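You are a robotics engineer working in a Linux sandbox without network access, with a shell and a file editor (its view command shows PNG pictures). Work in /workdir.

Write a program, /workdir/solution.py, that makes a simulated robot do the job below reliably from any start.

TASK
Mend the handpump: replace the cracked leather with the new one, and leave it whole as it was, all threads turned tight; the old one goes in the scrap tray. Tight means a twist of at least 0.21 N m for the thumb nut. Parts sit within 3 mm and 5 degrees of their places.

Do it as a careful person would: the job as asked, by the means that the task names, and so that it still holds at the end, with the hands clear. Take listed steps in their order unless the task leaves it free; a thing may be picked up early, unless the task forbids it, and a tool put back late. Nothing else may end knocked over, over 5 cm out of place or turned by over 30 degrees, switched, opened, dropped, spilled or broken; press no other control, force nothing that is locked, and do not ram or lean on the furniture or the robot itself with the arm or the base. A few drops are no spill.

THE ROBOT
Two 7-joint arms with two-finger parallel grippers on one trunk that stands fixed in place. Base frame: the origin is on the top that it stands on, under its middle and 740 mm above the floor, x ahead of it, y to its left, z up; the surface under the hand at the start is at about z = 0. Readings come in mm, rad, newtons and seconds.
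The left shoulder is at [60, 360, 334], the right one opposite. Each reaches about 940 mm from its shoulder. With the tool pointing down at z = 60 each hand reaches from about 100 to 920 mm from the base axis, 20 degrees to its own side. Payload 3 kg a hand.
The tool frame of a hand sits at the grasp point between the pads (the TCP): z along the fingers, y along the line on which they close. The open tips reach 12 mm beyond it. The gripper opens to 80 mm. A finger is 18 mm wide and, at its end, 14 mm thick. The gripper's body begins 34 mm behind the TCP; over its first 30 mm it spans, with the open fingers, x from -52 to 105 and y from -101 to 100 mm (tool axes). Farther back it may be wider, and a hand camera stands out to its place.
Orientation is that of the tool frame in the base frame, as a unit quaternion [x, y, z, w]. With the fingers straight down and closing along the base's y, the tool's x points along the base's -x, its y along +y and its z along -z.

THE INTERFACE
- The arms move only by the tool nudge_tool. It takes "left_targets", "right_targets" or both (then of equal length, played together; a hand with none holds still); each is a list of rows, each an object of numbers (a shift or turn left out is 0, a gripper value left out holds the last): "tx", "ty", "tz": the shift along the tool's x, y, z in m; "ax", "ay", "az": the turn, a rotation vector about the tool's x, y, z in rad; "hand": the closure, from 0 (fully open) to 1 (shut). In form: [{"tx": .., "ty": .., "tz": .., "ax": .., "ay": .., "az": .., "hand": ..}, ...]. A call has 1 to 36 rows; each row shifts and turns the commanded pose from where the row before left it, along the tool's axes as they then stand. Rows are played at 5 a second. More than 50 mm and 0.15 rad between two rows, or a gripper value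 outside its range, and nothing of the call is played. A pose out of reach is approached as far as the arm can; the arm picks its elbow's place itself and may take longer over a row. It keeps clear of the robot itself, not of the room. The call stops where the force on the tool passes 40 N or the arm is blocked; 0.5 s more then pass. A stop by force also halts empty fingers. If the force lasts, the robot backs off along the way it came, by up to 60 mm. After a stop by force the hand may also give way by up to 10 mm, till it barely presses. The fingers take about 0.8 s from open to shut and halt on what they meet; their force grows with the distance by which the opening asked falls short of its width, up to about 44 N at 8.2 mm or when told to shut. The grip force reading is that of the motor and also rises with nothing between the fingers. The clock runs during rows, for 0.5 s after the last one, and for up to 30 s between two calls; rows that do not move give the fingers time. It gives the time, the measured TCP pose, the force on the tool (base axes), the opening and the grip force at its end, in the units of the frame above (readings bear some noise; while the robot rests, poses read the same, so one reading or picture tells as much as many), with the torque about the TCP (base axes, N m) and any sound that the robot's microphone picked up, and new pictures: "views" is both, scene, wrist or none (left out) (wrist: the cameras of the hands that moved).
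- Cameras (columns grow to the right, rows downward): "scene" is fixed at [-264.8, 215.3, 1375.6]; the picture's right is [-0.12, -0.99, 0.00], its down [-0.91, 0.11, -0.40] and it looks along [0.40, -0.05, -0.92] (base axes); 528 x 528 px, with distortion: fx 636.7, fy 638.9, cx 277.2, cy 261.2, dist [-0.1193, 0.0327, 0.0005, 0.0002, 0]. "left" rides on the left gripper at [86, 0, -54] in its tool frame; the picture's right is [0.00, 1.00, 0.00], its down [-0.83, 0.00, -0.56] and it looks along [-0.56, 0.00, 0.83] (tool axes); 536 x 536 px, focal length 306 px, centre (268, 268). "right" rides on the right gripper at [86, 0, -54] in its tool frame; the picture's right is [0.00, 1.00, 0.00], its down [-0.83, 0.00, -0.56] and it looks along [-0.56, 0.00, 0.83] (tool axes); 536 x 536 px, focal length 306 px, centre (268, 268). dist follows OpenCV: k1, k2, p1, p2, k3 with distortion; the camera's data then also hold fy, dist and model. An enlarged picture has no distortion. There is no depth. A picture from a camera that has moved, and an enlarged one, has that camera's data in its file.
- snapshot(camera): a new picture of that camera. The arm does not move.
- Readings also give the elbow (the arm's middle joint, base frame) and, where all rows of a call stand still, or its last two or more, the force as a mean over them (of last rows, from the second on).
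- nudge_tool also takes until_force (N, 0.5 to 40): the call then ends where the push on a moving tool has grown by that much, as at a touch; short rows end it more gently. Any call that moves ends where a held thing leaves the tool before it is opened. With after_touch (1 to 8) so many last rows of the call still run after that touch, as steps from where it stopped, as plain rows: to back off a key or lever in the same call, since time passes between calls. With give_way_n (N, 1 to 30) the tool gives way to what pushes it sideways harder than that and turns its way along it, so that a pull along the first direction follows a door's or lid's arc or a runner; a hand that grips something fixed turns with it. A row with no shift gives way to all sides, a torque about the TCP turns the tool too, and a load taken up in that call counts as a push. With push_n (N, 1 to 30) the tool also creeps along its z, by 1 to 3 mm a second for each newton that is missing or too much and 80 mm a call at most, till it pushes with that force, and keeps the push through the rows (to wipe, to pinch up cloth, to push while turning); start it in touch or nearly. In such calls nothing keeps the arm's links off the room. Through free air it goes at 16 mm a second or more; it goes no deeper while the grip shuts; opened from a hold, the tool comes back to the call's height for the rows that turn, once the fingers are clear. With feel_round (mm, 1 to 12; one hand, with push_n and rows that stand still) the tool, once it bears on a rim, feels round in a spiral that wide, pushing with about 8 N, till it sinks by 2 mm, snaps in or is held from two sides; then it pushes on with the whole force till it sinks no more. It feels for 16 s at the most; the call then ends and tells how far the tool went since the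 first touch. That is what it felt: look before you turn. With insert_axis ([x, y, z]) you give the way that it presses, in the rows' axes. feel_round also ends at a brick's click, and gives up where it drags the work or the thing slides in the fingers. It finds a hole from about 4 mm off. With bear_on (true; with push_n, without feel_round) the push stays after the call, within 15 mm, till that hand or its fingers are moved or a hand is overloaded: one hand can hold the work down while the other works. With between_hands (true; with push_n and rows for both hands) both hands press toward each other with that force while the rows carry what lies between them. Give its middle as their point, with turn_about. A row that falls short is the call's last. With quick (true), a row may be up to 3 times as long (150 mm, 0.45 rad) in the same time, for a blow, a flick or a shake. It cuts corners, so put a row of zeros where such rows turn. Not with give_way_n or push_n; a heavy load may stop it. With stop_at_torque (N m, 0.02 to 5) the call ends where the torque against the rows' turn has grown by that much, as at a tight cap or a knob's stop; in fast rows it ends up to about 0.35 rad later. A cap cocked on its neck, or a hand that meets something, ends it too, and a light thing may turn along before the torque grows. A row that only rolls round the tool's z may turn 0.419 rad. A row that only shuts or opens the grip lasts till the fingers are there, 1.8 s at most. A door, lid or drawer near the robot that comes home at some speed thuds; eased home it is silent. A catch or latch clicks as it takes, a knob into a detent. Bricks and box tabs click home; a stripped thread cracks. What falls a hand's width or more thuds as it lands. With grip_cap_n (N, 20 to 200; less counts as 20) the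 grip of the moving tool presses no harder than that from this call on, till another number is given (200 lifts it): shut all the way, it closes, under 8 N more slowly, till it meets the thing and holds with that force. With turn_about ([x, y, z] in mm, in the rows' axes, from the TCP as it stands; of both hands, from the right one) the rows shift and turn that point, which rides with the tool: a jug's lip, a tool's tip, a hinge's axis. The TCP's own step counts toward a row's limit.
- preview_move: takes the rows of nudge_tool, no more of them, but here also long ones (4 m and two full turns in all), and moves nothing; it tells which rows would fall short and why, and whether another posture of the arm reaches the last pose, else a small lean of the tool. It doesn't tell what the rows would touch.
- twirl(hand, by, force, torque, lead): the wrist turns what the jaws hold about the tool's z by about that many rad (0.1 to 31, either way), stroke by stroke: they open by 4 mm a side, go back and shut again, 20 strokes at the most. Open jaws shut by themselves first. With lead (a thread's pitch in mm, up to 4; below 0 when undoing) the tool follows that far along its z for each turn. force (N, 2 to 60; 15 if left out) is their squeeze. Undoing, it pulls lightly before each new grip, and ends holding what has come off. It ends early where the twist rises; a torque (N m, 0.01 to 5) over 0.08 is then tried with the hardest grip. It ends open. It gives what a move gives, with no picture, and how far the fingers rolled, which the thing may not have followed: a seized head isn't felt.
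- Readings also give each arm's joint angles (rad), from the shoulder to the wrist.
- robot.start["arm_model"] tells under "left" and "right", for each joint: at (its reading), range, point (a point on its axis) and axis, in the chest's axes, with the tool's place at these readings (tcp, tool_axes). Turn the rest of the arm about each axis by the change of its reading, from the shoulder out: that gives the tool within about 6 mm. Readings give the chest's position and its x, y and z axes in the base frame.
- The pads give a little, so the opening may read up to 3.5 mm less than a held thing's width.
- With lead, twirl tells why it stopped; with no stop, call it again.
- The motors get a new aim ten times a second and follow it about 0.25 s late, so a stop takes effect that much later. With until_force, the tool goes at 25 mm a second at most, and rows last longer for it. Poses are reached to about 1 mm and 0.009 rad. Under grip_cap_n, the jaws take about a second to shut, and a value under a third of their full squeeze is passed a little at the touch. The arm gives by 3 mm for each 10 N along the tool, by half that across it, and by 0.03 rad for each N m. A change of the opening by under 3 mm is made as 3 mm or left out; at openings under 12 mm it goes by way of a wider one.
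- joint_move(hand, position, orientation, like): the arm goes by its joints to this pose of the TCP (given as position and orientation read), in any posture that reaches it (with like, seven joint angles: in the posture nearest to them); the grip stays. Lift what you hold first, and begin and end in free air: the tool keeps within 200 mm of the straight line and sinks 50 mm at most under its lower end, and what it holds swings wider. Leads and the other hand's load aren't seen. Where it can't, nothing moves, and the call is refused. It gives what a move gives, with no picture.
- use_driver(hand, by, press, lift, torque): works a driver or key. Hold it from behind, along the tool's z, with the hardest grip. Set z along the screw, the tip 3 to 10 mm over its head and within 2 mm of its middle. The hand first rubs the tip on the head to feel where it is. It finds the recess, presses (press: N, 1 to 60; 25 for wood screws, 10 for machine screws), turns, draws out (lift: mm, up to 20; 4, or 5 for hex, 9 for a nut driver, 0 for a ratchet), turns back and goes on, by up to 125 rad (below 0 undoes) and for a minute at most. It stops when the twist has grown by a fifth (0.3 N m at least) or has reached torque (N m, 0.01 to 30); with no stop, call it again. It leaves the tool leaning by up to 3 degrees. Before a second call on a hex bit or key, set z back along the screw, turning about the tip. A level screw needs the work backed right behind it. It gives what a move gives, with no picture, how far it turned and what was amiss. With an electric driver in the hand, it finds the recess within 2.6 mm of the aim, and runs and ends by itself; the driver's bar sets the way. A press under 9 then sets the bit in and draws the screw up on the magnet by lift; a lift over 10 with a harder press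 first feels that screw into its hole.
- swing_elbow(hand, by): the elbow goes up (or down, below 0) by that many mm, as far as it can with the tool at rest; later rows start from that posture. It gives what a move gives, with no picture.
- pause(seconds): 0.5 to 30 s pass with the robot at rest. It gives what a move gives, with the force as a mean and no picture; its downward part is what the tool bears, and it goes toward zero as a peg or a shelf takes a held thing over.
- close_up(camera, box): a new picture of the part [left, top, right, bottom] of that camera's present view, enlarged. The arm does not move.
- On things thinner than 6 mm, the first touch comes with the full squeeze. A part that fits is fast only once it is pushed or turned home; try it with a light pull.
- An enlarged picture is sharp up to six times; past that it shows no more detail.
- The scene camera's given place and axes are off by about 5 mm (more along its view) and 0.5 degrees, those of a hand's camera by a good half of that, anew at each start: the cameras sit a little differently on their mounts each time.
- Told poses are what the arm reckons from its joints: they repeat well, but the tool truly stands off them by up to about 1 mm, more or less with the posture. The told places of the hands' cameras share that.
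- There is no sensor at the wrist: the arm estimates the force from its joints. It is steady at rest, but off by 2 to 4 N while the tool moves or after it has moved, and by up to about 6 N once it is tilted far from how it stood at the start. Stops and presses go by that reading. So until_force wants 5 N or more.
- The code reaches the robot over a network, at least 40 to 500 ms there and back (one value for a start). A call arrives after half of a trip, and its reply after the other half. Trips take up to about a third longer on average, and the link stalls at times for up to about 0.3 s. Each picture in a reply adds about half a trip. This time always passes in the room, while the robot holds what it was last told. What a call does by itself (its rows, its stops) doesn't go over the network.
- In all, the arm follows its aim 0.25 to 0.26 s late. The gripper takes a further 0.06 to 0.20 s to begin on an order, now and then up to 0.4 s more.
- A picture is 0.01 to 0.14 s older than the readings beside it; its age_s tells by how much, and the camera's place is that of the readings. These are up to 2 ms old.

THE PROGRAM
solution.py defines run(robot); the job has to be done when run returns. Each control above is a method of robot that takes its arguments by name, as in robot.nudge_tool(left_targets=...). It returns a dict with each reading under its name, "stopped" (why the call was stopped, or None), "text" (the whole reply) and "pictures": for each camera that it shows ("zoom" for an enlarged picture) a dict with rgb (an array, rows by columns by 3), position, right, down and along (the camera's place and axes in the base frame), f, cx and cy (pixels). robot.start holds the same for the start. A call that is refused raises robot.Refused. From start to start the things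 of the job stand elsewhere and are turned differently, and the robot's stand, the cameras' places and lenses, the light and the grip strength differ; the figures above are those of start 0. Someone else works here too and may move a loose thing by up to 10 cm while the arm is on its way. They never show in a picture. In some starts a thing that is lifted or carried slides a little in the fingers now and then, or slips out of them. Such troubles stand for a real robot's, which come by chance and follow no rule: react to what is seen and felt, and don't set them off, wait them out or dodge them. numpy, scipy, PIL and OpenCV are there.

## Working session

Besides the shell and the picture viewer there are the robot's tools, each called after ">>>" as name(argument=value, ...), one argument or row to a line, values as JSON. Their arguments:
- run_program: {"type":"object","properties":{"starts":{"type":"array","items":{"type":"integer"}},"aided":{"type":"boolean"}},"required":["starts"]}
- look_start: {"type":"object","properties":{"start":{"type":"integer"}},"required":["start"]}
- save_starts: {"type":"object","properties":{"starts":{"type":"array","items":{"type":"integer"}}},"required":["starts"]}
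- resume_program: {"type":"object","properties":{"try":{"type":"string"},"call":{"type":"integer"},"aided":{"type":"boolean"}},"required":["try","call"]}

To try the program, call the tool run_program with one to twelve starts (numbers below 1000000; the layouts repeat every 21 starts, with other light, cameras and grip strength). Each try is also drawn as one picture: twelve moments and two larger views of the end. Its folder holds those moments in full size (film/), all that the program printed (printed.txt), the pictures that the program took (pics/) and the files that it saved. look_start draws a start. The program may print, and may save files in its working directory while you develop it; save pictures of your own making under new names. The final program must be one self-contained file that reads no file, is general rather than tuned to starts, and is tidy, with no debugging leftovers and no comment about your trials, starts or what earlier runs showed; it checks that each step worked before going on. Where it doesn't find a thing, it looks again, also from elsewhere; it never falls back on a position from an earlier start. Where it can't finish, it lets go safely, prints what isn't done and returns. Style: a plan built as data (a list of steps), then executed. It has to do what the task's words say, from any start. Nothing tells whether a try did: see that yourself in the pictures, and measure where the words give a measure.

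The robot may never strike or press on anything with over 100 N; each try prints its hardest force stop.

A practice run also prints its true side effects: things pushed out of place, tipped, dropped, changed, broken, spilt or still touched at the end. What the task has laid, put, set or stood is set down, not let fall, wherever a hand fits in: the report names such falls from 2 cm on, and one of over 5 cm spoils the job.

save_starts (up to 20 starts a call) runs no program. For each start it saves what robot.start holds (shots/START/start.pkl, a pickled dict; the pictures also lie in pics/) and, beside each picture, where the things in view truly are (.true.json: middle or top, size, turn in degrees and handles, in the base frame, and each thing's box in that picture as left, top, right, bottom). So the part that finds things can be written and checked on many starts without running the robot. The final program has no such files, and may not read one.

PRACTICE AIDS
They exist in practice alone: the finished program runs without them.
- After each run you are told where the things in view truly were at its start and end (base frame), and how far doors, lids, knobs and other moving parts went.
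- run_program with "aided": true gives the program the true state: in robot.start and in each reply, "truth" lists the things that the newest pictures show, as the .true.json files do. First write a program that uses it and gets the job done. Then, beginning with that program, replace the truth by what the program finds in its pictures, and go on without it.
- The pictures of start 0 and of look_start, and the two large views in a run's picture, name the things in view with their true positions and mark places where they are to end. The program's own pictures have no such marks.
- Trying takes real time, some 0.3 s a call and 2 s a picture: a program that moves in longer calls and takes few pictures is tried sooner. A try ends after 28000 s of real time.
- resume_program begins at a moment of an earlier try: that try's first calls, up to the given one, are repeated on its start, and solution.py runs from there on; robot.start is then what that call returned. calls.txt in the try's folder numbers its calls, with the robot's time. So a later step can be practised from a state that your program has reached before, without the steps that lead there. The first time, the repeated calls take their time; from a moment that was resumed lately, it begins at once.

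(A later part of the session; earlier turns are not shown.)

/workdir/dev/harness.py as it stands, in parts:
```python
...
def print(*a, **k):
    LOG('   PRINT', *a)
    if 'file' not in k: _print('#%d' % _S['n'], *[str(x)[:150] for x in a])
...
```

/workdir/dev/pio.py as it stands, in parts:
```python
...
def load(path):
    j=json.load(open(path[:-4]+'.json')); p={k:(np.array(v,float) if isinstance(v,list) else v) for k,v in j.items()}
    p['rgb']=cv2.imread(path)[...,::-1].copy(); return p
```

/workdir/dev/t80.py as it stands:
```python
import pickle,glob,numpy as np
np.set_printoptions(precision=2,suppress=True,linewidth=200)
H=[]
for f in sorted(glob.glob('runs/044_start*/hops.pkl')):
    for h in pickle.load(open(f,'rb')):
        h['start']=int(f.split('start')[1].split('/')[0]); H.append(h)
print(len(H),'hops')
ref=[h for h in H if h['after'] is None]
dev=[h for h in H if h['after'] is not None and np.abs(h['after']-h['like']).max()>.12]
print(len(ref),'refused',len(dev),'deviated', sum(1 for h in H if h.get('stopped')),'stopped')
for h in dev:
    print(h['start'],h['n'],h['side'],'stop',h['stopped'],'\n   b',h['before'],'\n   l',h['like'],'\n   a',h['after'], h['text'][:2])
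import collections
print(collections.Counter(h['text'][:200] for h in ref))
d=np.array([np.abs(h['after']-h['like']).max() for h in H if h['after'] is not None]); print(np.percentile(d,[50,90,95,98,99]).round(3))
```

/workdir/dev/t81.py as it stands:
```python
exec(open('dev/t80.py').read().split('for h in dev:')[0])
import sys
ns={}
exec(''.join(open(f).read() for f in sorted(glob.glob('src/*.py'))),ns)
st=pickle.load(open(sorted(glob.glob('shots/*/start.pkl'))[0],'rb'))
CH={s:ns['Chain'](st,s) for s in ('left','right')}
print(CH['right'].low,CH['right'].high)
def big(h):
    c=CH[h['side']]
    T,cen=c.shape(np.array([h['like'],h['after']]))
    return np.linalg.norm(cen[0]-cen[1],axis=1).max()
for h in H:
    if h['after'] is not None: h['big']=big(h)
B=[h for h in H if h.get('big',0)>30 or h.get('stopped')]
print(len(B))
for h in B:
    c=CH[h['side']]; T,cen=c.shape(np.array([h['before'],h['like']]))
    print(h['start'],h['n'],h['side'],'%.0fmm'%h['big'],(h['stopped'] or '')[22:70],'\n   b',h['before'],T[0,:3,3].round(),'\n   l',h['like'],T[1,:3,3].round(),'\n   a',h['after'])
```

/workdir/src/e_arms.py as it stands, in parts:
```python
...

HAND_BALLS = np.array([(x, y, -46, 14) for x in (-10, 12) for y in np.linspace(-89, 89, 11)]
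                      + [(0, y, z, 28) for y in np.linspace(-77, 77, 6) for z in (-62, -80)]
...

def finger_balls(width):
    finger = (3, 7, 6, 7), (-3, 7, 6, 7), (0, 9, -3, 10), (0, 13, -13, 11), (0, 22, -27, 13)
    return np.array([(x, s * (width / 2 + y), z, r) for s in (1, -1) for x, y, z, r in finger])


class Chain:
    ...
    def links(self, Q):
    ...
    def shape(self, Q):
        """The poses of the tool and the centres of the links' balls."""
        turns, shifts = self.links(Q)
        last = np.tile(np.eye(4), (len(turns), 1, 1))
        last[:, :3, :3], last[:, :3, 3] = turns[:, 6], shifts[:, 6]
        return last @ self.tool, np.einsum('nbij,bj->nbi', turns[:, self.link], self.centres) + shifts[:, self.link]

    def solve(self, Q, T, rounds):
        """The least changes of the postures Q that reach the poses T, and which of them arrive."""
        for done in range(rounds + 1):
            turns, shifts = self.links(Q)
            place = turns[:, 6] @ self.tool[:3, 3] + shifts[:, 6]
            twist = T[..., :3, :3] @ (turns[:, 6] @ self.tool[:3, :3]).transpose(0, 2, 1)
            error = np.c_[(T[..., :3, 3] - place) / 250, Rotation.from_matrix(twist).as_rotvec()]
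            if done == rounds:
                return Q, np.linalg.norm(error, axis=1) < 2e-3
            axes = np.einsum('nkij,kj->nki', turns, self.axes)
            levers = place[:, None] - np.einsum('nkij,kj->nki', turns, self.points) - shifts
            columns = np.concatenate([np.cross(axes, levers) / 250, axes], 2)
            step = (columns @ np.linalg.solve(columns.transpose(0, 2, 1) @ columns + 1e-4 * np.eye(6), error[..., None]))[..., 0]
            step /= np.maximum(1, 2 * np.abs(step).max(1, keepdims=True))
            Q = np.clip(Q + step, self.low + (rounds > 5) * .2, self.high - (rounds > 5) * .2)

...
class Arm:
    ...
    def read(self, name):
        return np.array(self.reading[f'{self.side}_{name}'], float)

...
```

>>> run_program(
  starts=[164,165,166],
  aided=true,
)

```text
start 164: the program ran to its end; ended at 1672 s after 887 calls; force stops 0; side effects: none; picture: runs/047_start164/film.png
truly, at the start (base frame, mm): new leather middle [7.0, -177.0, 11.0], turned -53.0 degrees; brass pump middle [147.0, -20.0, 156.0], turned -90.0 degrees; thumb nut middle [136.0, 42.0, 89.0], turned -90.0 degrees; thumb nut middle [136.0, -82.0, 89.0], turned -90.0 degrees; cracked leather middle [136.0, -20.0, 81.0], turned -90.0 degrees; scrap top [278.0, 275.0, 4.0], turned -79.0 degrees; pump leaflet middle [387.0, -370.0, 133.0], turned -99.0 degrees; scrap tray middle [278.0, 275.0, 16.0], turned -79.0 degrees
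truly, at the end (base frame, mm): new leather middle [7.0, -177.0, 11.0], turned -53.0 degrees; brass pump middle [147.0, -20.0, 156.0], turned -90.0 degrees; thumb nut middle [136.0, 42.0, 89.0], turned -90.0 degrees; thumb nut middle [136.0, -82.0, 89.0], turned -90.0 degrees; cracked leather middle [136.0, -20.0, 81.0], turned -90.0 degrees; scrap top [278.0, 275.0, 4.0], turned -79.0 degrees

start 165: the program ran to its end; ended at 1325 s after 863 calls; force stops 0; side effects: none; picture: runs/047_start165/film.png
truly, at the start (base frame, mm): new leather middle [173.0, -226.0, 11.0], turned -79.0 degrees; brass pump middle [197.0, 30.0, 156.0], turned -90.0 degrees; thumb nut middle [186.0, 92.0, 89.0], turned -90.0 degrees; thumb nut middle [186.0, -32.0, 89.0], turned -90.0 degrees; cracked leather middle [186.0, 30.0, 81.0], turned -90.0 degrees; scrap top [366.0, 209.0, 4.0], turned -92.0 degrees; pump leaflet middle [477.0, -202.0, 133.0], turned -75.0 degrees; scrap tray middle [366.0, 209.0, 16.0], turned -92.0 degrees
truly, at the end (base frame, mm): new leather middle [173.0, -226.0, 11.0], turned -79.0 degrees; brass pump middle [197.0, 30.0, 156.0], turned -90.0 degrees; thumb nut middle [186.0, 92.0, 89.0], turned -90.0 degrees; thumb nut middle [186.0, -32.0, 89.0], turned -90.0 degrees; cracked leather middle [186.0, 30.0, 81.0], turned -90.0 degrees; scrap top [366.0, 209.0, 4.0], turned -92.0 degrees

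start 166: the program ran to its end; ended at 1445 s after 907 calls; force stops 0; side effects: none; picture: runs/047_start166/film.png
truly, at the start (base frame, mm): new leather middle [226.0, -304.0, 11.0], turned 153.0 degrees; brass pump middle [197.0, -70.0, 156.0], turned -90.0 degrees; thumb nut middle [186.0, -8.0, 89.0], turned -90.0 degrees; thumb nut middle [186.0, -132.0, 89.0], turned -90.0 degrees; cracked leather middle [186.0, -70.0, 81.0], turned -90.0 degrees; scrap top [228.0, 203.0, 4.0], turned -57.0 degrees; pump leaflet middle [499.0, -307.0, 133.0], turned -98.0 degrees
truly, at the end (base frame, mm): new leather middle [226.0, -304.0, 11.0], turned 153.0 degrees; brass pump middle [197.0, -70.0, 156.0], turned -90.0 degrees; thumb nut middle [186.0, -8.0, 89.0], turned -90.0 degrees; thumb nut middle [186.0, -132.0, 89.0], turned -90.0 degrees; cracked leather middle [186.0, -70.0, 81.0], turned -90.0 degrees; scrap top [228.0, 203.0, 4.0], turned -57.0 degrees
```

```bash
cd /workdir && cat > dev/t87.py <<'EOF'
exec(open('dev/t81.py').read().split('def big')[0])
c=CH['left']; K=[]
for f in sorted(glob.glob('runs/047_start*/hops.pkl')): K+=pickle.load(open(f,'rb'))
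for h in K:
    if h['after'] is None: h['big']=999
    else:
        T,cen=c.shape(np.array([h['like'],h['after']])); h['big']=np.linalg.norm(cen[0]-cen[1],axis=1).max()
for lo,hi in ((0,.4),(.4,.55),(.55,.7),(.7,1)):
    L=[h for h in K if lo<h['swing']<=hi]; print(lo,hi,len(L),'deviated',sum(40<h['big']<999 for h in L),'refused',sum(h['big']==999 for h in L),'stopped',sum(bool(h['stopped']) for h in L))
for h in sorted(K,key=lambda h:h['swing']):
    if h['big']>40:
        T,_=c.shape(np.linspace(h['before'],h['like'],21)); z=T[:,2,3]; tilt=np.degrees(np.arccos(-T[:,2,2].clip(-1,1)))
        print('sw %.2f L %3.0f big %3.0f dz %4.0f dip %4.0f tilt %2.0f>%2.0f'%(h['swing'],h['length'],h['big'],z[-1]-z[0],z.min()-z[0],tilt[0],tilt[-1]),h['before'],h['like']-h['before'],(h['stopped'] or '')[20:60])
EOF
python3 dev/t87.py | cut -c1-220 | head -70
```

```text
2531 hops
0 refused 71 deviated 3 stopped
[-2.86 -1.35 -2.86  0.1  -2.86 -0.58 -3.65] [2.86 1.73 2.86 3.04 2.86 3.12 2.08]
0 0.4 863 deviated 3 refused 0 stopped 0
0.4 0.55 418 deviated 2 refused 0 stopped 0
0.55 0.7 419 deviated 12 refused 6 stopped 0
0.7 1 400 deviated 16 refused 16 stopped 0
sw 0.35 L 200 big 463 dz  -16 dip  -16 tilt 28>46 [ 0.74 -0.7   0.09  1.57 -0.35  1.94 -0.14] [ 0.   -0.41 -0.33  0.39 -0.16 -0.46  0.19] 
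sw 0.35 L 181 big  53 dz  -85 dip  -85 tilt 34>34 [ 0.26 -0.73 -0.81  1.28 -1.17  2.82 -1.61] [ 0.1  -0.02 -0.19  0.26 -0.09 -0.5   0.24] 
sw 0.35 L 136 big 117 dz   17 dip    0 tilt  4>15 [-0.   -0.66  0.01  1.72 -0.    2.15 -0.  ] [-1.08 -0.38  0.17  0.16  0.07 -0.12  0.01] 
sw 0.50 L 190 big  90 dz   -2 dip   -2 tilt  4>25 [ 0.   -0.66 -0.    1.72  0.    2.15  0.01] [ 0.57 -0.01 -0.47  0.1  -0.3  -0.67  0.59] 
sw 0.50 L 218 big  86 dz   28 dip    0 tilt 51>76 [ 0.39 -0.74 -0.38  1.48  0.27  1.63  0.36] [ 0.12 -0.02  0.25  0.34  0.37 -0.68 -0.6 ] 
sw 0.62 L 280 big 139 dz   -0 dip   -0 tilt 21>55 [-0.01 -0.67 -0.15  1.77  0.29  2.16 -0.07] [-0.71  0.01  0.67  0.16  1.02 -0.31  0.7 ] 
sw 0.62 L 252 big 999 dz   49 dip   -7 tilt 40>68 [-0.26 -0.78  0.31  1.75  0.54  2.81  0.64] [ 0.05  0.1   0.27  0.13  1.12 -0.52 -0.45] 
sw 0.64 L 237 big 999 dz   30 dip   -4 tilt 31>62 [-0.15 -0.57  0.48  1.53  0.69  2.57 -0.33] [-0.12  0.08  0.38  0.09  0.84 -0.48 -0.02] 
sw 0.64 L 249 big 999 dz   17 dip    0 tilt 29>64 [-1.02 -0.79 -0.35  1.57 -1.03  2.35  0.05] [ 0.06 -0.13  0.55  0.42 -0.54  0.65  0.36] 
sw 0.65 L 194 big 999 dz   33 dip    0 tilt 24>56 [ 0.08 -0.35  0.34  1.17 -0.37  2.53  0.9 ] [ 0.37  0.14 -0.26  0.17 -0.72 -0.49 -0.36] 
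sw 0.65 L 265 big  53 dz  -49 dip  -49 tilt 43>31 [ 0.2  -0.68 -0.75  1.95 -0.91  1.1   0.27] [-0.06 -0.27  0.01  0.   -0.27  0.77 -1.3 ] 
sw 0.65 L 192 big  89 dz   34 dip   -1 tilt 35>54 [-0.32 -0.69  0.04  1.83 -0.6   1.84  0.78] [-0.51  0.12  0.07  0.1   0.47 -0.99  0.02] 
sw 0.65 L 254 big 206 dz    5 dip    0 tilt  4>32 [-0.   -0.66  0.    1.72 -0.    2.15 -0.  ] [ 0.25 -0.15  0.4   0.22 -0.05 -0.63  0.04] 
sw 0.65 L  90 big  44 dz  -67 dip  -67 tilt 22>40 [-0.44 -0.64 -0.66  1.23 -0.41  2.   -0.37] [ 0.19 -0.12 -0.24  0.17  0.49  0.02 -0.84] 
sw 0.65 L  97 big  46 dz  -15 dip  -17 tilt 11>47 [-0.84 -0.35 -0.13  1.36  0.16  2.07 -0.89] [-0.09  0.19 -0.13  0.05  0.68 -0.07 -0.17] 
sw 0.65 L 151 big 220 dz   59 dip    0 tilt 41>28 [ 0.23 -0.62  0.08  1.61 -0.3   2.83 -0.16] [-0.8  -0.43  0.04  0.03 -0.21 -0.5   0.33] 
sw 0.65 L 115 big 999 dz   14 dip   -1 tilt  4>33 [ 0.   -0.66 -0.    1.72  0.    2.15  0.01] [-0.44 -0.15  0.24  0.28  0.02 -0.77 -0.35] 
sw 0.65 L 274 big 116 dz  -51 dip  -51 tilt 46>13 [-0.51 -0.38  0.57  1.7  -0.61  1.92 -0.32] [-0.32 -0.74 -0.13  0.3   0.83  0.35 -0.01] 
sw 0.65 L 231 big 999 dz    1 dip   -7 tilt  4>36 [-0.   -0.66  0.    1.72 -0.    2.15  0.  ] [ 0.07  0.13 -0.17  0.11 -0.66 -0.57 -0.35] 
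sw 0.65 L 151 big 137 dz  -11 dip  -11 tilt 38>75 [ 0.01 -0.53 -0.12  1.69 -0.74  2.37  0.02] [-0.06 -0.05  0.4   0.32 -0.21  0.44 -0.6 ] 
sw 0.65 L 129 big 118 dz   22 dip   -1 tilt 44>74 [ 0.2  -0.85  0.04  1.97 -0.72  1.74  0.18] [ 0.09 -0.11  0.28  0.18 -0.47  0.42 -0.47] 
sw 0.65 L 156 big 117 dz   12 dip   -3 tilt 25>17 [-0.24 -0.88  0.09  1.7  -0.52  2.43  0.3 ] [-0.19 -0.27 -0.07 -0.08  0.74 -0.03 -0.22] 
sw 0.65 L 185 big  52 dz  -54 dip  -54 tilt 49>27 [ 0.16 -0.97  0.33  2.01 -0.24  2.87  1.1 ] [-0.16 -0.08  0.27 -0.01  0.33 -0.62 -0.19] 
sw 0.74 L 258 big 999 dz   42 dip    0 tilt 35>70 [-0.23 -0.72 -0.27  1.81  0.46  1.93 -0.03] [ 0.26 -0.04  0.36  0.37  0.24 -1.3   0.34] 
sw 0.77 L 210 big 214 dz  -55 dip  -55 tilt 20>59 [-0.42 -0.47 -0.47  1.4  -0.08  2.48  0.72] [ 1.3  -0.27 -0.75  0.07  0.46 -0.24 -0.5 ] 
sw 0.80 L 280 big 122 dz   -5 dip   -5 tilt 43>60 [ 0.24 -0.7   0.33  1.7   0.43  1.38 -0.85] [-0.31 -0.18 -0.13  0.35 -0.46 -0.46  0.18] 
sw 0.80 L 154 big  44 dz  -19 dip  -19 tilt 33>56 [-0.33 -0.57 -0.1   1.55 -0.27  2.72  0.31] [ 0.25  0.18  0.34  0.14 -0.53 -0.19  0.07] 
sw 0.80 L 252 big 999 dz  -14 dip  -14 tilt 31>63 [ 0.24 -0.28  0.07  1.11 -0.74  2.56  0.04] [-0.39  0.17 -0.28  0.19 -0.56 -0.05 -0.39] 
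sw 0.80 L 138 big 114 dz  -19 dip  -19 tilt  4>43 [ 0.   -0.66  0.    1.72 -0.    2.15 -0.01] [-0.25 -0.03 -0.42  0.2   0.52 -0.22  0.04] 
sw 0.80 L  85 big  76 dz   36 dip   -1 tilt 19>58 [ 0.18 -0.94 -0.41  1.73 -0.46  1.93 -0.4 ] [-0.26 -0.05 -0.28  0.05  0.67 -0.39  0.17] 
sw 0.80 L 257 big 999 dz  -10 dip  -10 tilt  4>42 [-0.   -0.66  0.    1.72 -0.    2.15 -0.  ] [ 0.23 -0.38 -0.49  0.42 -0.52 -0.93  0.35] 
sw 0.80 L  45 big 999 dz   16 dip   -3 tilt 33>76 [-0.06 -0.79  0.2   1.74 -0.38  1.86  0.32] [ 0.08 -0.07  0.26  0.29 -0.66 -0.08 -0.58] 
sw 0.80 L 122 big 136 dz   -7 dip  -16 tilt  4>43 [ 0.01 -0.66 -0.01  1.72  0.    2.15  0.01] [ 0.8  -0.19 -0.22  0.3  -1.   -0.14 -0.38] 
sw 0.80 L 122 big 999 dz   -8 dip  -17 tilt 15>58 [ 0.06 -0.67  0.05  1.45  0.35  2.54  0.03] [-0.34  0.02  0.23  0.25  0.88  0.47 -0.99] 
sw 0.80 L 183 big  86 dz    7 dip  -14 tilt  4>47 [-0.   -0.66  0.    1.72  0.    2.15  0.  ] [-0.05 -0.26  0.08  0.34 -0.86 -0.   -0.3 ] 
sw 0.80 L 239 big 999 dz    1 dip    0 tilt 45>65 [-0.43 -0.69 -0.18  1.38 -1.37  2.35  0.03] [ 0.4  -0.15  0.16  0.37  0.07 -0.42 -0.13] 
sw 0.80 L 279 big 999 dz   -6 dip   -6 tilt  4>42 [ 0.01 -0.66  0.    1.72 -0.    2.15  0.  ] [ 0.19 -0.02 -0.44  0.3  -0.4  -1.12 -1.09] 
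sw 0.80 L  84 big 999 dz   14 dip   -1 tilt 31>76 [-0.39 -0.7  -0.31  1.64  0.38  2.07 -1.19] [ 0.07  0.06 -0.36  0.19  0.63 -0.14  0.52] 
sw 0.80 L 141 big 999 dz  -37 dip  -37 tilt 36>73 [ 0.47 -0.56  0.03  1.24 -1.18  2.8   0.26] [-0.32  0.2  -0.22  0.38 -0.39 -0.13  0.34] 
sw 0.80 L 141 big  58 dz  -50 dip  -50 tilt 33>67 [ 0.45 -0.5  -0.01  1.48  0.36  1.69 -0.3 ] [ 0.05  0.08 -0.53  0.21  0.65  0.27 -0.25] 
sw 0.80 L 175 big 111 dz   19 dip  -16 tilt 32>44 [ 0.   -0.62 -0.05  1.78 -0.38  2.46  0.27] [ 0.29 -0.36 -0.28  0.22  0.98 -0.02  0.42] 
sw 0.80 L 142 big 203 dz    4 dip   -2 tilt  4>44 [-0.   -0.66  0.    1.72  0.    2.15  0.  ] [ 0.26  0.01 -0.52  0.13  0.43 -0.52  0.08] 
sw 0.80 L 141 big 999 dz    8 dip   -5 tilt 13>59 [-0.36 -0.58 -0.15  1.57 -0.37  2.13 -0.2 ] [-0.14  0.18  0.14  0.16 -0.7  -0.3   0.49] 
sw 0.80 L 166 big 152 dz  -21 dip  -23 tilt  7>48 [ 0.2  -1.07  0.27  2.16  0.22  1.9   0.88] [-0.26 -0.02  0.17  0.24 -0.62 -0.38 -0.19] 
sw 0.80 L 138 big 999 dz   23 dip   -0 tilt 20>65 [-0.13 -0.7  -0.02  1.7  -0.43  2.24  1.27] [ 0.16 -0.18  0.47  0.29 -0.52  0.13 -0.14] 
sw 0.80 L 174 big  61 dz    7 dip    0 tilt 40>54 [ 0.55 -0.62 -0.61  1.86  0.32  2.11 -0.1 ] [-0.21 -0.24 -0.18  0.17  0.03 -0.55 -0.31] 
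sw 0.80 L  60 big  80 dz  -18 dip  -23 tilt 19>58 [ 0.73 -0.92  0.14  1.94 -0.19  1.94  0.29] [-0.06  0.15  0.23  0.14 -0.59  0.14  0.19] 
sw 0.80 L 249 big 999 dz   36 dip    0 tilt 33>76 [ 0.12 -0.56  0.03  1.5  -0.23  1.67  0.36] [-0.4   0.09  0.47  0.24  0.07 -1.15  1.  ] 
sw 0.80 L 121 big 999 dz   -8 dip   -8 tilt 32>61 [ 0.06 -0.82  0.05  2.06 -0.23  1.4  -0.26] [ 0.55 -0.12 -0.31  0.36  0.12 -0.81 -0.01] 
sw 0.80 L  81 big 999 dz   -1 dip  -10 tilt 41>72 [-0.64 -0.8  -0.16  1.76 -0.94  2.02 -0.56] [-0.02  0.16  0.2   0.16 -0.45  0.53  1.12] 
sw 0.80 L  81 big  87 dz    0 dip  -18 tilt 28>70 [-0.19 -0.69  0.27  1.95 -0.22  1.55 -0.62] [ 0.3   0.01  0.21  0.16 -0.71  0.26 -0.66] 
sw 0.80 L 121 big 999 dz   26 dip   -1 tilt 24>62 [ 0.33 -0.7   0.2   1.8   0.24  1.63 -0.05] [ 0.14 -0.05 -0.04  0.31 -0.73 -0.77  0.11] 
sw 0.80 L 204 big  86 dz   14 dip   -2 tilt 33>28 [-0.23 -0.74 -0.23  1.64 -0.41  2.79 -0.04] [-0.72 -0.36 -0.05  0.03  0.87 -0.01  0.2 ] 
sw 0.80 L 122 big 999 dz   40 dip   -1 tilt 41>77 [ 0.67 -0.71  0.07  1.74  0.83  1.96 -0.45] [-0.05 -0.04 -0.2   0.24  0.68  0.45  0.21] 
sw 0.81 L 170 big  84 dz -105 dip -105 tilt 61>16 [ 0.02 -0.81  0.21  2.1   0.04  0.78 -1.29] [-1.   -0.16  0.49 -0.42  0.67  1.11 -0.81] 
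```

```bash
cd /workdir && cat > dev/t88.py <<'EOF'
exec(open('dev/t87.py').read().split('for lo,hi')[0])
for h in H:
    T,cen=CH[h['side']].shape(np.array([h['like'],h['after']])); h['big']=np.linalg.norm(cen[0]-cen[1],axis=1).max()
A=K+H; y=np.array([h['big']>42 for h in A]); print(y.sum(),len(y))
def feats(h):
    Q=np.linspace(h['before'],h['like'],21); T,cen=c.shape(Q); turns,shifts=c.links(Q); f={}
    J=np.einsum('nkij,kj->nki',turns,c.points)+shifts
    pts={'tcp':T[:,:3,3],'el':J[:,3],'wr':J[:,4],'fl':T[:,:3,3]-210*T[:,:3,2],'hb':T[:,:3,3]-100*T[:,:3,2],'far':T[:,:3,3]+150*T[:,:3,2],'j3':J[:,2]}
    dz=T[-1,2,3]-T[0,2,3]
    for k,p in pts.items():
        z=p[:,2]; f['z0'+k]=z[0]; f['z1'+k]=z[-1]; f['dz'+k]=z[-1]-z[0]; f['rel'+k]=z.min()-z[0]-min(0,dz); f['sink'+k]=min(z[0],z[-1])-z.min()
        f['dd'+k]=z[-1]-z[0]-dz; r=np.linalg.norm(p[:,:2]-[60,360],axis=1); f['r0'+k]=r[0]; f['r1'+k]=r[-1]; f['dr'+k]=r[-1]-r[0]
        f['L'+k]=np.linalg.norm(p[-1]-p[0]); f['Lh'+k]=np.linalg.norm((p[-1]-p[0])[:2])
        f['below'+k]=z.min()-min(T[0,2,3],T[-1,2,3])
    for i in range(7): f['q%d0'%(i+1)]=Q[0,i]; f['q%d1'%(i+1)]=Q[-1,i]; f['dq%d'%(i+1)]=Q[-1,i]-Q[0,i]
    tilt=np.arccos(-T[:,2,2].clip(-1,1)); f['t0']=tilt[0]; f['t1']=tilt[-1]; f['dt']=tilt[-1]-tilt[0]
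    low=(cen[:,c.link>=3,2]-c.radii[c.link>=3]).min(1); hb=ns['riding'](T,np.r_[ns['HAND_BALLS'],ns['finger_balls'](80)]); hl=(hb[...,2]-np.r_[ns['HAND_BALLS'],ns['finger_balls'](80)][:,3]).min(1)
    for k,z in (('low',low),('hl',hl),('all',np.minimum(low,hl))):
        f['rel'+k]=z.min()-z[0]-min(0,dz); f['below'+k]=z.min()-min(T[0,2,3],T[-1,2,3]); f['dz'+k]=z[-1]-z[0]
    return f
F=[feats(h) for h in A]; keys=list(F[0]); X=np.array([[f[k] for k in keys] for f in F]); pickle.dump((keys,X,y),open('/tmp/hopX.pkl','wb'))
def stumps(X,y,n=8,q=0):
    out=[]
    for i,k in enumerate(keys):
        lo,hi=np.percentile(X[y,i],[q,100-q]); out+=[(((X[:,i]>=lo)&~y).sum(),k,'>=',round(lo,2)),(((X[:,i]<=hi)&~y).sum(),k,'<=',round(hi,2))]
    return sorted(out)[:n]
m=np.ones(len(y),bool)
for d in range(5):
    s=stumps(X[m],y[m]); print(s[:5]); _,k,op,v=s[0]; i=keys.index(k); m&=(X[:,i]>=v-.01) if op=='>=' else (X[:,i]<=v+.01)
EOF
OMP_NUM_THREADS=1 python3 dev/t88.py | sed 's/np\.[a-z0-9]*//g' | cut -c1-250
```

```text
2531 hops
0 refused 71 deviated 3 stopped
[-2.86 -1.35 -2.86  0.1  -2.86 -0.58 -3.65] [2.86 1.73 2.86 3.04 2.86 3.12 2.08]
60 4631
[((1346), 'belowlow', '<=', (8.97)), ((1509), 'belowel', '<=', (-17.3)), ((1685), 'belowj3', '<=', (-47.59)), ((2296), 'z0hb', '>=', (690.01)), ((2343), 'z0tcp', '>=', (600.72))]
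[((810), 'Lwr', '>=', (77.77)), ((1082), 'belowwr', '<=', (208.35)), ((1137), 'z1wr', '<=', (925.53)), ((1146), 'belowall', '<=', (-19.96)), ((1155), 'Lj3', '>=', (16.6))]
[((669), 'dzall', '<=', (17.29)), ((673), 'belowwr', '<=', (208.35)), ((673), 'z1wr', '<=', (925.53)), ((695), 'dzwr', '<=', (44.41)), ((701), 'z1fl', '<=', (954.42))]
[((550), 'belowwr', '<=', (208.35)), ((559), 'z1wr', '<=', (925.53)), ((578), 'z1fl', '<=', (954.42)), ((579), 'belowall', '<=', (-19.96)), ((594), 'belowfar', '<=', (-84.14))]
[((466), 'z1wr', '<=', (925.53)), ((472), 'z1fl', '<=', (954.42)), ((475), 'belowfar', '<=', (-84.14)), ((490), 't0', '<=', (1.06)), ((499), 'q50', '<=', (0.83))]
```

```bash
cd /workdir && cat > dev/t89.py <<'EOF'
import pickle,numpy as np
np.set_printoptions(precision=2,suppress=True,linewidth=200)
keys,X,y=pickle.load(open('/tmp/hopX.pkl','rb')); g=lambda k:X[:,keys.index(k)]
zl=np.minimum(g('z0tcp'),g('z1tcp'))
print('zlow of failures',np.sort(zl[y]).round())
print('belowel',np.sort(g('belowel')[y]).round())
print('below all',np.sort(g('belowall')[y]).round())
for a,b in ((0,300),(300,450),(450,550),(550,600),(600,650),(650,700),(700,800),(800,1200)):
    m=(zl>a)&(zl<=b); print(a,b,[ '%d/%d'%((y&m&k).sum(),(m&k).sum()) for k in (g('belowel')>0,(g('belowel')<=0)&(g('belowel')>-60),g('belowel')<=-60)])
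m=(zl>600)
from scipy.optimize import minimize
# greedy logistic regression
def lr(cols):
    Z=X[m][:,cols]; Z=np.c_[(Z-Z.mean(0))/Z.std(0),np.ones(len(Z))]; t=y[m]*2.-1
    r=minimize(lambda w:(np.logaddexp(0,-t*(Z@w)).sum()+.01*w@w, -(Z*(t/(1+np.exp(np.clip(t*(Z@w),-50,50))))[:,None]).sum(0)+.02*w),np.zeros(Z.shape[1]),jac=True,method='L-BFGS-B'); return r.fun,r.x[:-1]/X[m][:,cols].std(0)
cols=[]
for it in range(6):
    best=min((lr(cols+[i])[0],i) for i in range(len(keys)) if i not in cols and X[m][:,i].std()>0); cols.append(best[1]); print(round(best[0],1),[keys[i] for i in cols],lr(cols)[1].round(3).tolist())
EOF
OMP_NUM_THREADS=1 python3 dev/t89.py | cut -c1-250
```

```text
zlow of failures [579. 585. 589. 604. 612. 613. 650. 654. 659. 662. 662. 663. 667. 669. 671. 674. 674. 675. 676. 680. 681. 681. 681. 681. 681. 681. 681. 682. 682. 682. 682. 687. 692. 699. 705. 708. 710. 716. 717.
 719. 719. 721. 723. 726. 732. 742. 744. 750. 753. 754. 759. 759. 768. 771. 783. 790. 795. 811. 862. 868.]
belowel [-255. -249. -223. -193. -191. -166. -164. -157. -157. -152. -150. -147. -147. -146. -139. -126. -124. -117. -115. -115. -113. -112. -111. -100. -100.  -96.  -92.  -90.  -86.  -85.  -80.  -79.  -75.
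  -73.  -72.  -71.  -66.  -64.  -60.  -60.  -53.  -52.  -52.  -49.  -49.  -49.  -47.  -47.  -47.  -47.  -43.  -39.  -37.  -36.  -35.  -35.  -34.  -28.  -20.  -17.]
below all [-209. -207. -179. -157. -150. -127. -127. -121. -121. -114. -109. -106. -106. -100.  -99.  -95.  -84.  -83.  -80.  -74.  -74.  -72.  -68.  -68.  -66.  -66.  -66.  -64.  -62.  -62.  -57.  -57.  -57.
  -55.  -54.  -48.  -46.  -45.  -44.  -44.  -43.  -43.  -42.  -42.  -40.  -39.  -39.  -39.  -38.  -38.  -38.  -37.  -36.  -32.  -31.  -29.  -27.  -25.  -21.  -20.]
0 300 ['0/1129', '0/0', '0/0']
300 450 ['0/560', '0/0', '0/0']
450 550 ['0/476', '0/0', '0/0']
550 600 ['0/418', '3/13', '0/0']
600 650 ['0/281', '2/206', '1/6']
650 700 ['0/6', '16/693', '12/202']
700 800 ['0/0', '0/9', '23/525']
800 1200 ['0/0', '0/0', '3/107']
141.9 ['relwr'] [-0.067]
112.2 ['relwr', 'dzel'] [-0.076, -0.071]
105.2 ['relwr', 'dzel', 'relfar'] [-0.087, -0.07, -0.049]
96.9 ['relwr', 'dzel', 'relfar', 'z0fl'] [-0.091, -0.07, -0.065, 0.015]
92.3 ['relwr', 'dzel', 'relfar', 'z0fl', 'rellow'] [-0.104, -0.105, -0.079, 0.013, 0.036]
88.5 ['relwr', 'dzel', 'relfar', 'z0fl', 'rellow', 'drel'] [-0.109, -0.178, -0.085, 0.012, 0.041, -0.04]
```

```bash
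cd /workdir && cat src/g_*.py
```

```text
# ---------------------------------------------------------------------------------- what is where

FOUND, SURE, PLAIN = .55, .7, .8
# A fallen nut comes to rest in one of these ways (tilt, yaw), on nothing higher than the base's board.
HIGHEST_FOOTING = 26.
NUT_LIES = [(0., 0.), (180., 0.)] + [(90., yaw) for yaw in range(0, 360, 30)]


def best(fits, guess=None):
    return max(fits, key=lambda found: found.evidence, default=Fit(guess, 0, 0))


def settled(solids, poses, points):
    """The poses let down from the height of the studs till one of the points meets the bench or a solid."""
    spots = riding(poses, np.array(points, float))
    corner = spots[..., :2].min((0, 1))
    cells = np.rint((spots[..., :2] - corner) / 4).astype(int)
    grid = corner + 4 * np.moveaxis(np.indices(cells.max((0, 1)) + 1), 0, -1)
    tops = np.max([z * (solids.distance(np.insert(grid, 2, z, axis=2)) < 1.6) for z in np.arange(4., 100., 4.)], 0)
    poses = poses.copy()
    poses[:, 2, 3] += (tops[cells[..., 0], cells[..., 1]] - spots[..., 2]).max(1)
    return poses


def distinct(poses, points, count):
    """The first few poses that put the points in clearly different places."""
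    chosen = []
    for T in poses:
        if len(chosen) < count and all(np.abs(apply(T - other, points)).max() > 18 for other in chosen):
            chosen.append(T)
    return chosen


class Scene:
    """The arms and the things: `at` holds their poses, `lost` those that have to be searched for,
    `dropped` those that fell or toppled, and `felt` the places at which the studs were felt."""

    def __init__(self, robot):
        self.arms = [Arm(robot, side) for side in SIDES]
        self.at, self.felt = {}, {}
        self.lost, self.dropped = set(), set()

    def seat(self, name):
        return self.at['base'] @ SEATS[name]

    def hold(self, name):
        return hold_for(name, self.at[name])

    def rests_on_studs(self, name):
        """The pose of a thing that is put over the studs and let go."""
        return pose(THREAD * (THINGS[name][0] is NUT) * UP) @ self.seat(name)

    def on_studs(self, name, T):
        off = inverse(self.seat(name)) @ T
        return np.linalg.norm(off[:2, 3]) < 10 and -6 < off[2, 3] < THREAD + 3 and tilt_of(T) < ASKEW

    def seated(self, name):
        return name in SEATS and name in self.at and name not in self.lost and self.on_studs(name, self.at[name])

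    def note_stud(self, name, place):
        """Set the base, and what sits on it, by the places at which its studs were felt."""
        self.felt[name] = np.r_[place[:2], 0.]
        if len(self.felt) == 2:
            line = self.felt['right nut'] - self.felt['left nut']
            change = level(*sum(self.felt.values()) / 2, np.degrees(np.arctan2(line[1], line[0]))) @ inverse(self.at['base'])
        else:
            change = pose((self.felt[name] - self.seat(name)[:3, 3]) * [1, 1, 0])
        for part in [part for part in self.at if self.seated(part)] + ['base']:
            self.at[part] = change @ self.at[part]

    def solids(self, *but, swell=0.):
        return MAST + [s for name, T in self.at.items() if name not in but for s in placed(T, THINGS[name][0].solids, swell)]

    def screens(self, *but):
        return self.solids(*but) + [s for arm in self.arms for s in foot_solids(arm.chain.points[0, 1])]

    # Going about

    def room(self, arm, opening, but=None, more=(), leeway=0.):
        other = self.arms[arm is self.arms[0]]
        robot = [*mast_fence(leeway), *foot_fence(other.chain.points[0, 1], leeway),
                 *placed(np.eye(4), other.chain.solids(other.joints), 13. - leeway / 2)]
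        leaflet = (placed(self.at['leaflet'], LEAFLET.solids, 14. - leeway / 2) if 'leaflet' in self.at
                   else [block((140, -2000, 0), (2000, 2000, 275))])
        return Room(arm.chain, [BENCH, *WALLS, *robot, *leaflet, *more, *self.solids(but, 'leaflet', swell=3.)], opening, leeway)

    def travel(self, arm, posture):
        """Take an arm to a posture; where the robot goes otherwise than planned, plan anew by way of a freer one."""
        room = self.room(arm, arm.width)
        for attempt in range(6):
            before = arm.joints
            if arm.travel(room.path(before, posture)):
                return
            if attempt or np.abs(arm.joints - before).max() < .01:
                arm.travel(room.path(arm.joints, room.freest(arm.joints + RANDOM.normal(0, .25, (60, 7)))))
        raise Trouble(f'the {arm.side} arm does not get there')

    def rest(self, posture):
        for arm in sorted(self.arms, key=lambda arm: arm.pose[2, 3]):
            if max(apart(arm.pose, arm.chain.shape(posture)[0][0])) > 4:
                self.travel(arm, posture)

    # Seeing

    def fit_standing(self, views, name, guess, wider=1.):
        """A thing's pose at the height and tilt of the guess, by the view that shows it best."""
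        kind, foot = THINGS[name][0], level(*guess[:3, 3])
        spin = 0. if kind is NUT and abs(guess[2, 2]) > .99 else 25. if kind is NUT else 5. * wider
        pivot = inverse(guess) @ foot
        fits = [fit([view], about(kind, pivot), foot, (6 * wider, 6 * wider, 0, 0, 0, spin), (5, 5, .01, .01, .01, .01 + spin),
                    self.screens(name)) for view in views]
        good = [found for found in fits if found.evidence > 0] or [best(fits, foot)]
        return Fit(best(good).pose @ inverse(pivot), sum(f.found for f in good), sum(f.missed for f in good))

    def fit_thing(self, views, name, guess, wider=1.):
        """Refine a thing's pose.  What has fallen may lie askew, and a nut in any of its stable ways."""
        kind = THINGS[name][0]
        if kind is not NUT and tilt_of(guess) > ASKEW:
            spans = np.array([6, 6, 6, 10, 6, 6])
            guess, wider = fit(views, kind, guess, wider * spans, spans, self.screens(name)).pose, .4
        found = self.fit_standing(views, name, guess, wider)
        if kind is NUT and (name in self.lost or found.share < PLAIN) and not self.on_studs(name, guess):
            return best(self.fit_standing(views, name, footing(guess) @ level(0, 0, 0, yaw) @ lying(tilt), wider)
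                        for tilt, yaw in NUT_LIES)
        return found

    def examine(self, arms, name, guess, wider=1.):
        """Fit a thing in enlarged pictures; of the new leather, also tell which way its hinge points."""
        points = apply(guess, THINGS[name][0].edges(1e6 * UP)[:, :3])
        centre = (points.min(0) + points.max(0)) / 2
        radius = np.linalg.norm(points - centre, axis=1).max() + 16 * wider
        views = list(filter(None, (arm.look(centre, radius) for arm in arms)))
        found = self.fit_thing(views, name, guess, wider)
        if name == 'new leather' and sum(hinge_side(view, found.pose) for view in views) < -.05:
            return found._replace(pose=found.pose @ level(0, 0, 0, 180))
        return found

    def fallen_poses(self, name, views, count=50000):
        """The likeliest poses of a fallen thing that lies on or against something near where it fell, or upside down."""
        kind, poses = THINGS[name][0], []
        above = level(*self.at[name][:2, 3], 30)
        for roll, spread in [(0, 0)] if kind is NUT else [(0, 20), (140, 6), (-140, 6)]:
            places = nudged(above, RANDOM.uniform(-1, 1, (count, 6)) * [130, 130, 0, 0, 0, 90 * (kind is not NUT)])
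            tilts = RANDOM.normal([0, 0, 0, roll, 0, 0], [0, 0, 0, spread, .6 * spread, 0], (count, 6))
            batch = settled(Solids(self.screens(name)), places @ nudged(np.eye(4), tilts), [(0, 0, 0)] if kind is NUT else LEATHER_TIPS)
            batch = batch[(batch[:, 2, 3] < HIGHEST_FOOTING) | (kind is not NUT)]
            probes = [Probe(view, kind, above @ pose(axes=turn('x', roll)), []) for view in views]
            scores = sum((probe.contrast(batch, 6.) for probe in probes if len(probe.rows)), np.zeros(len(batch)))
            poses += distinct(batch[np.argsort(-scores)[:400]], PLATE[0], 10 if spread > 10 else 4)
        return poses

    def resting(self, name, T):
        """A pose that is about level and close above or below a support, put flat on that."""
        flat = settled(Solids(self.screens(name)), level(*T[:3, 3], yaw_of(T))[None], [(0, 0, 0)])[0]
        return flat if name in SEATS and tilt_of(T) < ASKEW and abs(flat[2, 3] - T[2, 3]) < 8 else T

    def toppled_poses(self, views):
        """The poses in which the pump covers most of the brass in the views, each also turned by half."""
        maps = [view.brass(placed(np.eye(4), self.screens('pump', 'tray'), 4.)) for view in views]

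        def cover(poses, blur):
            spots = riding(poses, PUMP_BRASS)
            return sum(bilinear(cv2.GaussianBlur(brass, (0, 0), blur), view.project(spots)).mean(1)
                       for view, brass in zip(views, maps)) + np.minimum(spots[..., 2].min(1), 0) / 50
        poses = []
        for view, brass in 2 * list(zip(views, maps)):
            odds = cv2.blur(brass, (9, 9)).ravel().astype(float).clip(.01) ** 4
            rays = view.rays(np.c_[np.divmod(RANDOM.choice(len(odds), 30000, p=odds / odds.sum()), brass.shape[1])[::-1]])
            batch = np.tile(np.eye(4), (30000, 1, 1))
            batch[:, :3, :3] = Rotation.from_euler('ZXZ', RANDOM.random((30000, 3)) * [360, 100, 360], degrees=True).as_matrix()
            batch[:, :3, 3] = view.eye + rays * (view.eye[2] - RANDOM.uniform(25, 150, (30000, 1))) / np.maximum(-rays[:, 2:], .2)
            batch = batch @ level(0, 0, -60)
            poses.append(batch[np.argsort(-cover(batch, 6.))[:80]])
        poses = np.concatenate(poses)
        for size in np.geomspace(12, 1.5, 14):
            trials = poses[:, None] @ nudged(np.eye(4), np.r_[np.zeros((1, 6)), RANDOM.normal(0, size, (39, 6))])
            scores = cover(trials.reshape(-1, 4, 4), max(size / 2, 1.)).reshape(-1, 40)
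            poses = trials[np.arange(len(poses)), scores.argmax(1)]
        return [T @ level(0, 0, 0, yaw) for T in distinct(poses[np.argsort(-scores.max(1))], PUMP_BRASS, 8) for yaw in (0, 180)]

    def credit(self, name, found):
        """The evidence for a pose.  A leather's counts less if it is askew, and far less if nothing bears it on some side."""
        if THINGS[name][1] is not LEATHER_HOLD or tilt_of(found.pose) < .5:
            return found.evidence
        points = apply(found.pose, np.r_[PLATE[0], LEATHER_TIPS])
        gaps = np.minimum(Solids(self.screens(name)).distance(points), points[:, 2])
        contacts = points[gaps < gaps.min() + 5] - found.pose[:3, 3]
        return found.evidence * (.9 if (contacts @ heading(np.arange(0, 360, 10)).T).max(0).min() > -8 else .5)

    def guesses(self, name, views):
        """Rough poses in which the views may show a thing."""
        kind = THINGS[name][0]
        known, inner = Solids(self.screens(name)), kind.edges(1e6 * UP)[:, :3] * [.85, .85, 1] + UP
        guesses = [T for T in search(views, kind, (-120, -560), (620, 640), 0.)
                   if (known.distance(apply(T, inner)) > 0).mean() > .95][:6]
        if name in SEATS:
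            guesses = [settled(known, T[None], [(0, 0, 0)])[0] for T in guesses]
        if name in self.at:
            guesses += [self.at[name]]
        if name in self.dropped:
            guesses += [self.rests_on_studs(name)] + ([] if kind is PUMP else self.fallen_poses(name, views))
        return guesses + (self.toppled_poses(views) if kind is PUMP else [])

    def seek(self, name, arms, views):
        """Search the whole bench for a thing.  The bare base has a leather's outline, so more is asked of a fit there."""
        kind = THINGS[name][0]
        taken = [self.at[other][:2, 3] for other in SEATS if other in self.at.keys() - self.lost - {name} and not self.seated(other)]
        rough = [(self.fit_standing if kind is NUT else self.fit_thing)(views, name, T, 1.5) for T in self.guesses(name, views)]
        rough = [self.resting(name, found.pose) for found in sorted(rough, key=lambda found: -self.credit(name, found))
                 if found.share > .35 and all(np.linalg.norm(found.pose[:2, 3] - place) > 22 for place in taken)]
        if THINGS[name][1] is LEATHER_HOLD and name in self.dropped:
            rough = [self.resting(name, T @ face) for T in rough for face in LEATHER_FACES]
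        fits = [self.examine(arms, name, T) for T in distinct(rough, [(0, 0, 0), (0, 0, 22)], 6 if name in self.dropped else 3)]
        fits = [found for found in fits if found.evidence >= (25 if kind is NUT else 10)
                and found.share > (SURE if name in SEATS and self.on_studs(name, found.pose) else FOUND)]
        if fits:
            self.note_pose(name, max(fits, key=lambda found: self.credit(name, found)).pose)
            self.lost.discard(name)
        return bool(fits)

    def note_pose(self, name, T):
        """Note where a thing was seen; if it sits on the studs, they tell that better than a picture."""
        if name in SEATS and self.on_studs(name, T):
            turned = THINGS[name][0] is not NUT and abs(wrap(yaw_of(T) - yaw_of(self.seat(name)))) > 90
            T = self.at[name] if self.seated(name) else self.rests_on_studs(name) @ level(0, 0, 0, 180 * turned)
        self.at[name] = T

    def still_there(self, name, views):
        found = self.fit_standing(views, name, self.at[name])
        if found.missed and (found.share < SURE or THINGS[name][0] is NUT):
            found = self.examine(self.arms, name, self.at[name])
        if found.share > FOUND:
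            self.note_pose(name, found.pose)
        return found.share > FOUND or not found.missed

    def survey(self, names):
        """Check from the resting arms that things are where they were, and search for those that are not."""
        self.rest(LOOKOUT)
        views = [arm.look() for arm in self.arms]
        self.lost.update(name for name in names if name not in self.at)
        for name in sorted(names, key=lambda name: name in self.lost):
            if name not in self.lost and self.still_there(name, views):
                continue
            if self.seek(name, self.arms, views) or name not in self.lost:
                continue
            if name in SEATS and name in self.at:
                self.dropped.add(name)
            if not self.seek(name, self.arms, views) and not self.look_around(name):
                raise Trouble(f'the {name} is not to be seen')

    def look_around(self, name):
        """Search for a thing from other places over the bench."""
        for arm, sign in zip(self.arms, (1, -1)):
            for x, y in ((290, 100), (200, 20), (440, 150), (420, 380)):
                Q, _ = self.room(arm, arm.width).postures(np.array([stance((x, sign * y, 400), 180, -25)]), 20)
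                if len(Q):
                    self.travel(arm, Q[awkwardness(Q).argmin()])
                    if self.seek(name, [arm], [arm.look()]):
                        self.rest(LOOKOUT)
                        return True
            self.rest(LOOKOUT)
        return False

    def see_held(self, arm, name, held, view):
        """The pose of a held thing in the tool's frame as the view shows it, or `held` if it does not."""
        kind, hold = THINGS[name][0], self.hold(name)
        jaws = level(*arm.pose[:3, 3], arm.stance[3])
        pivot = inverse(arm.pose @ held) @ jaws
        shape = squashed(about(kind, pivot), arm.width) if hold is LEATHER_HOLD else about(kind, pivot)
        free = np.array([.5, .5, 1, 0, 0, 0] if kind is NUT else 6 * [1])
        slack = .01 + free * [2, .7, 1.5, 1, 3, 2]
        kept = fit([view], shape, jaws, free * [1.5, .5, 1.5, 0, 2, 2], slack, self.screens(name))
        slides = [(0, 0, -depth, 0, 0, 0) for depth in (0, 7, 14)] + [(0, 0, 0, 0, a, 0) for a in (-40, -20, 20, 40) if kind is PUMP]
        slid = best(fit([view], shape, T, free * [6, 1, 4, 2, 12, 12], 2.5 * slack, self.screens(name))
                    for T in nudged(jaws, np.array(slides, float)))
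        found = slid if slid.evidence > kept.evidence + 8 else kept
        return inverse(arm.pose) @ found.pose @ inverse(pivot) if found.share > SURE else held

    def see_base(self, arm, name, held, view):
        """The base as a view shows it that also shows the held thing, so that the errors of both cancel."""
        screens = self.screens(name, 'base') + placed(arm.pose @ held, THINGS[name][0].solids)
        found = fit([view], BASE, self.at['base'], (2, 2, 0, 0, 0, 0), (1.5, 1.5, .3, .01, .01, .5), screens)
        return found.pose if found.share > SURE and found.found > 20 else self.at['base']
```

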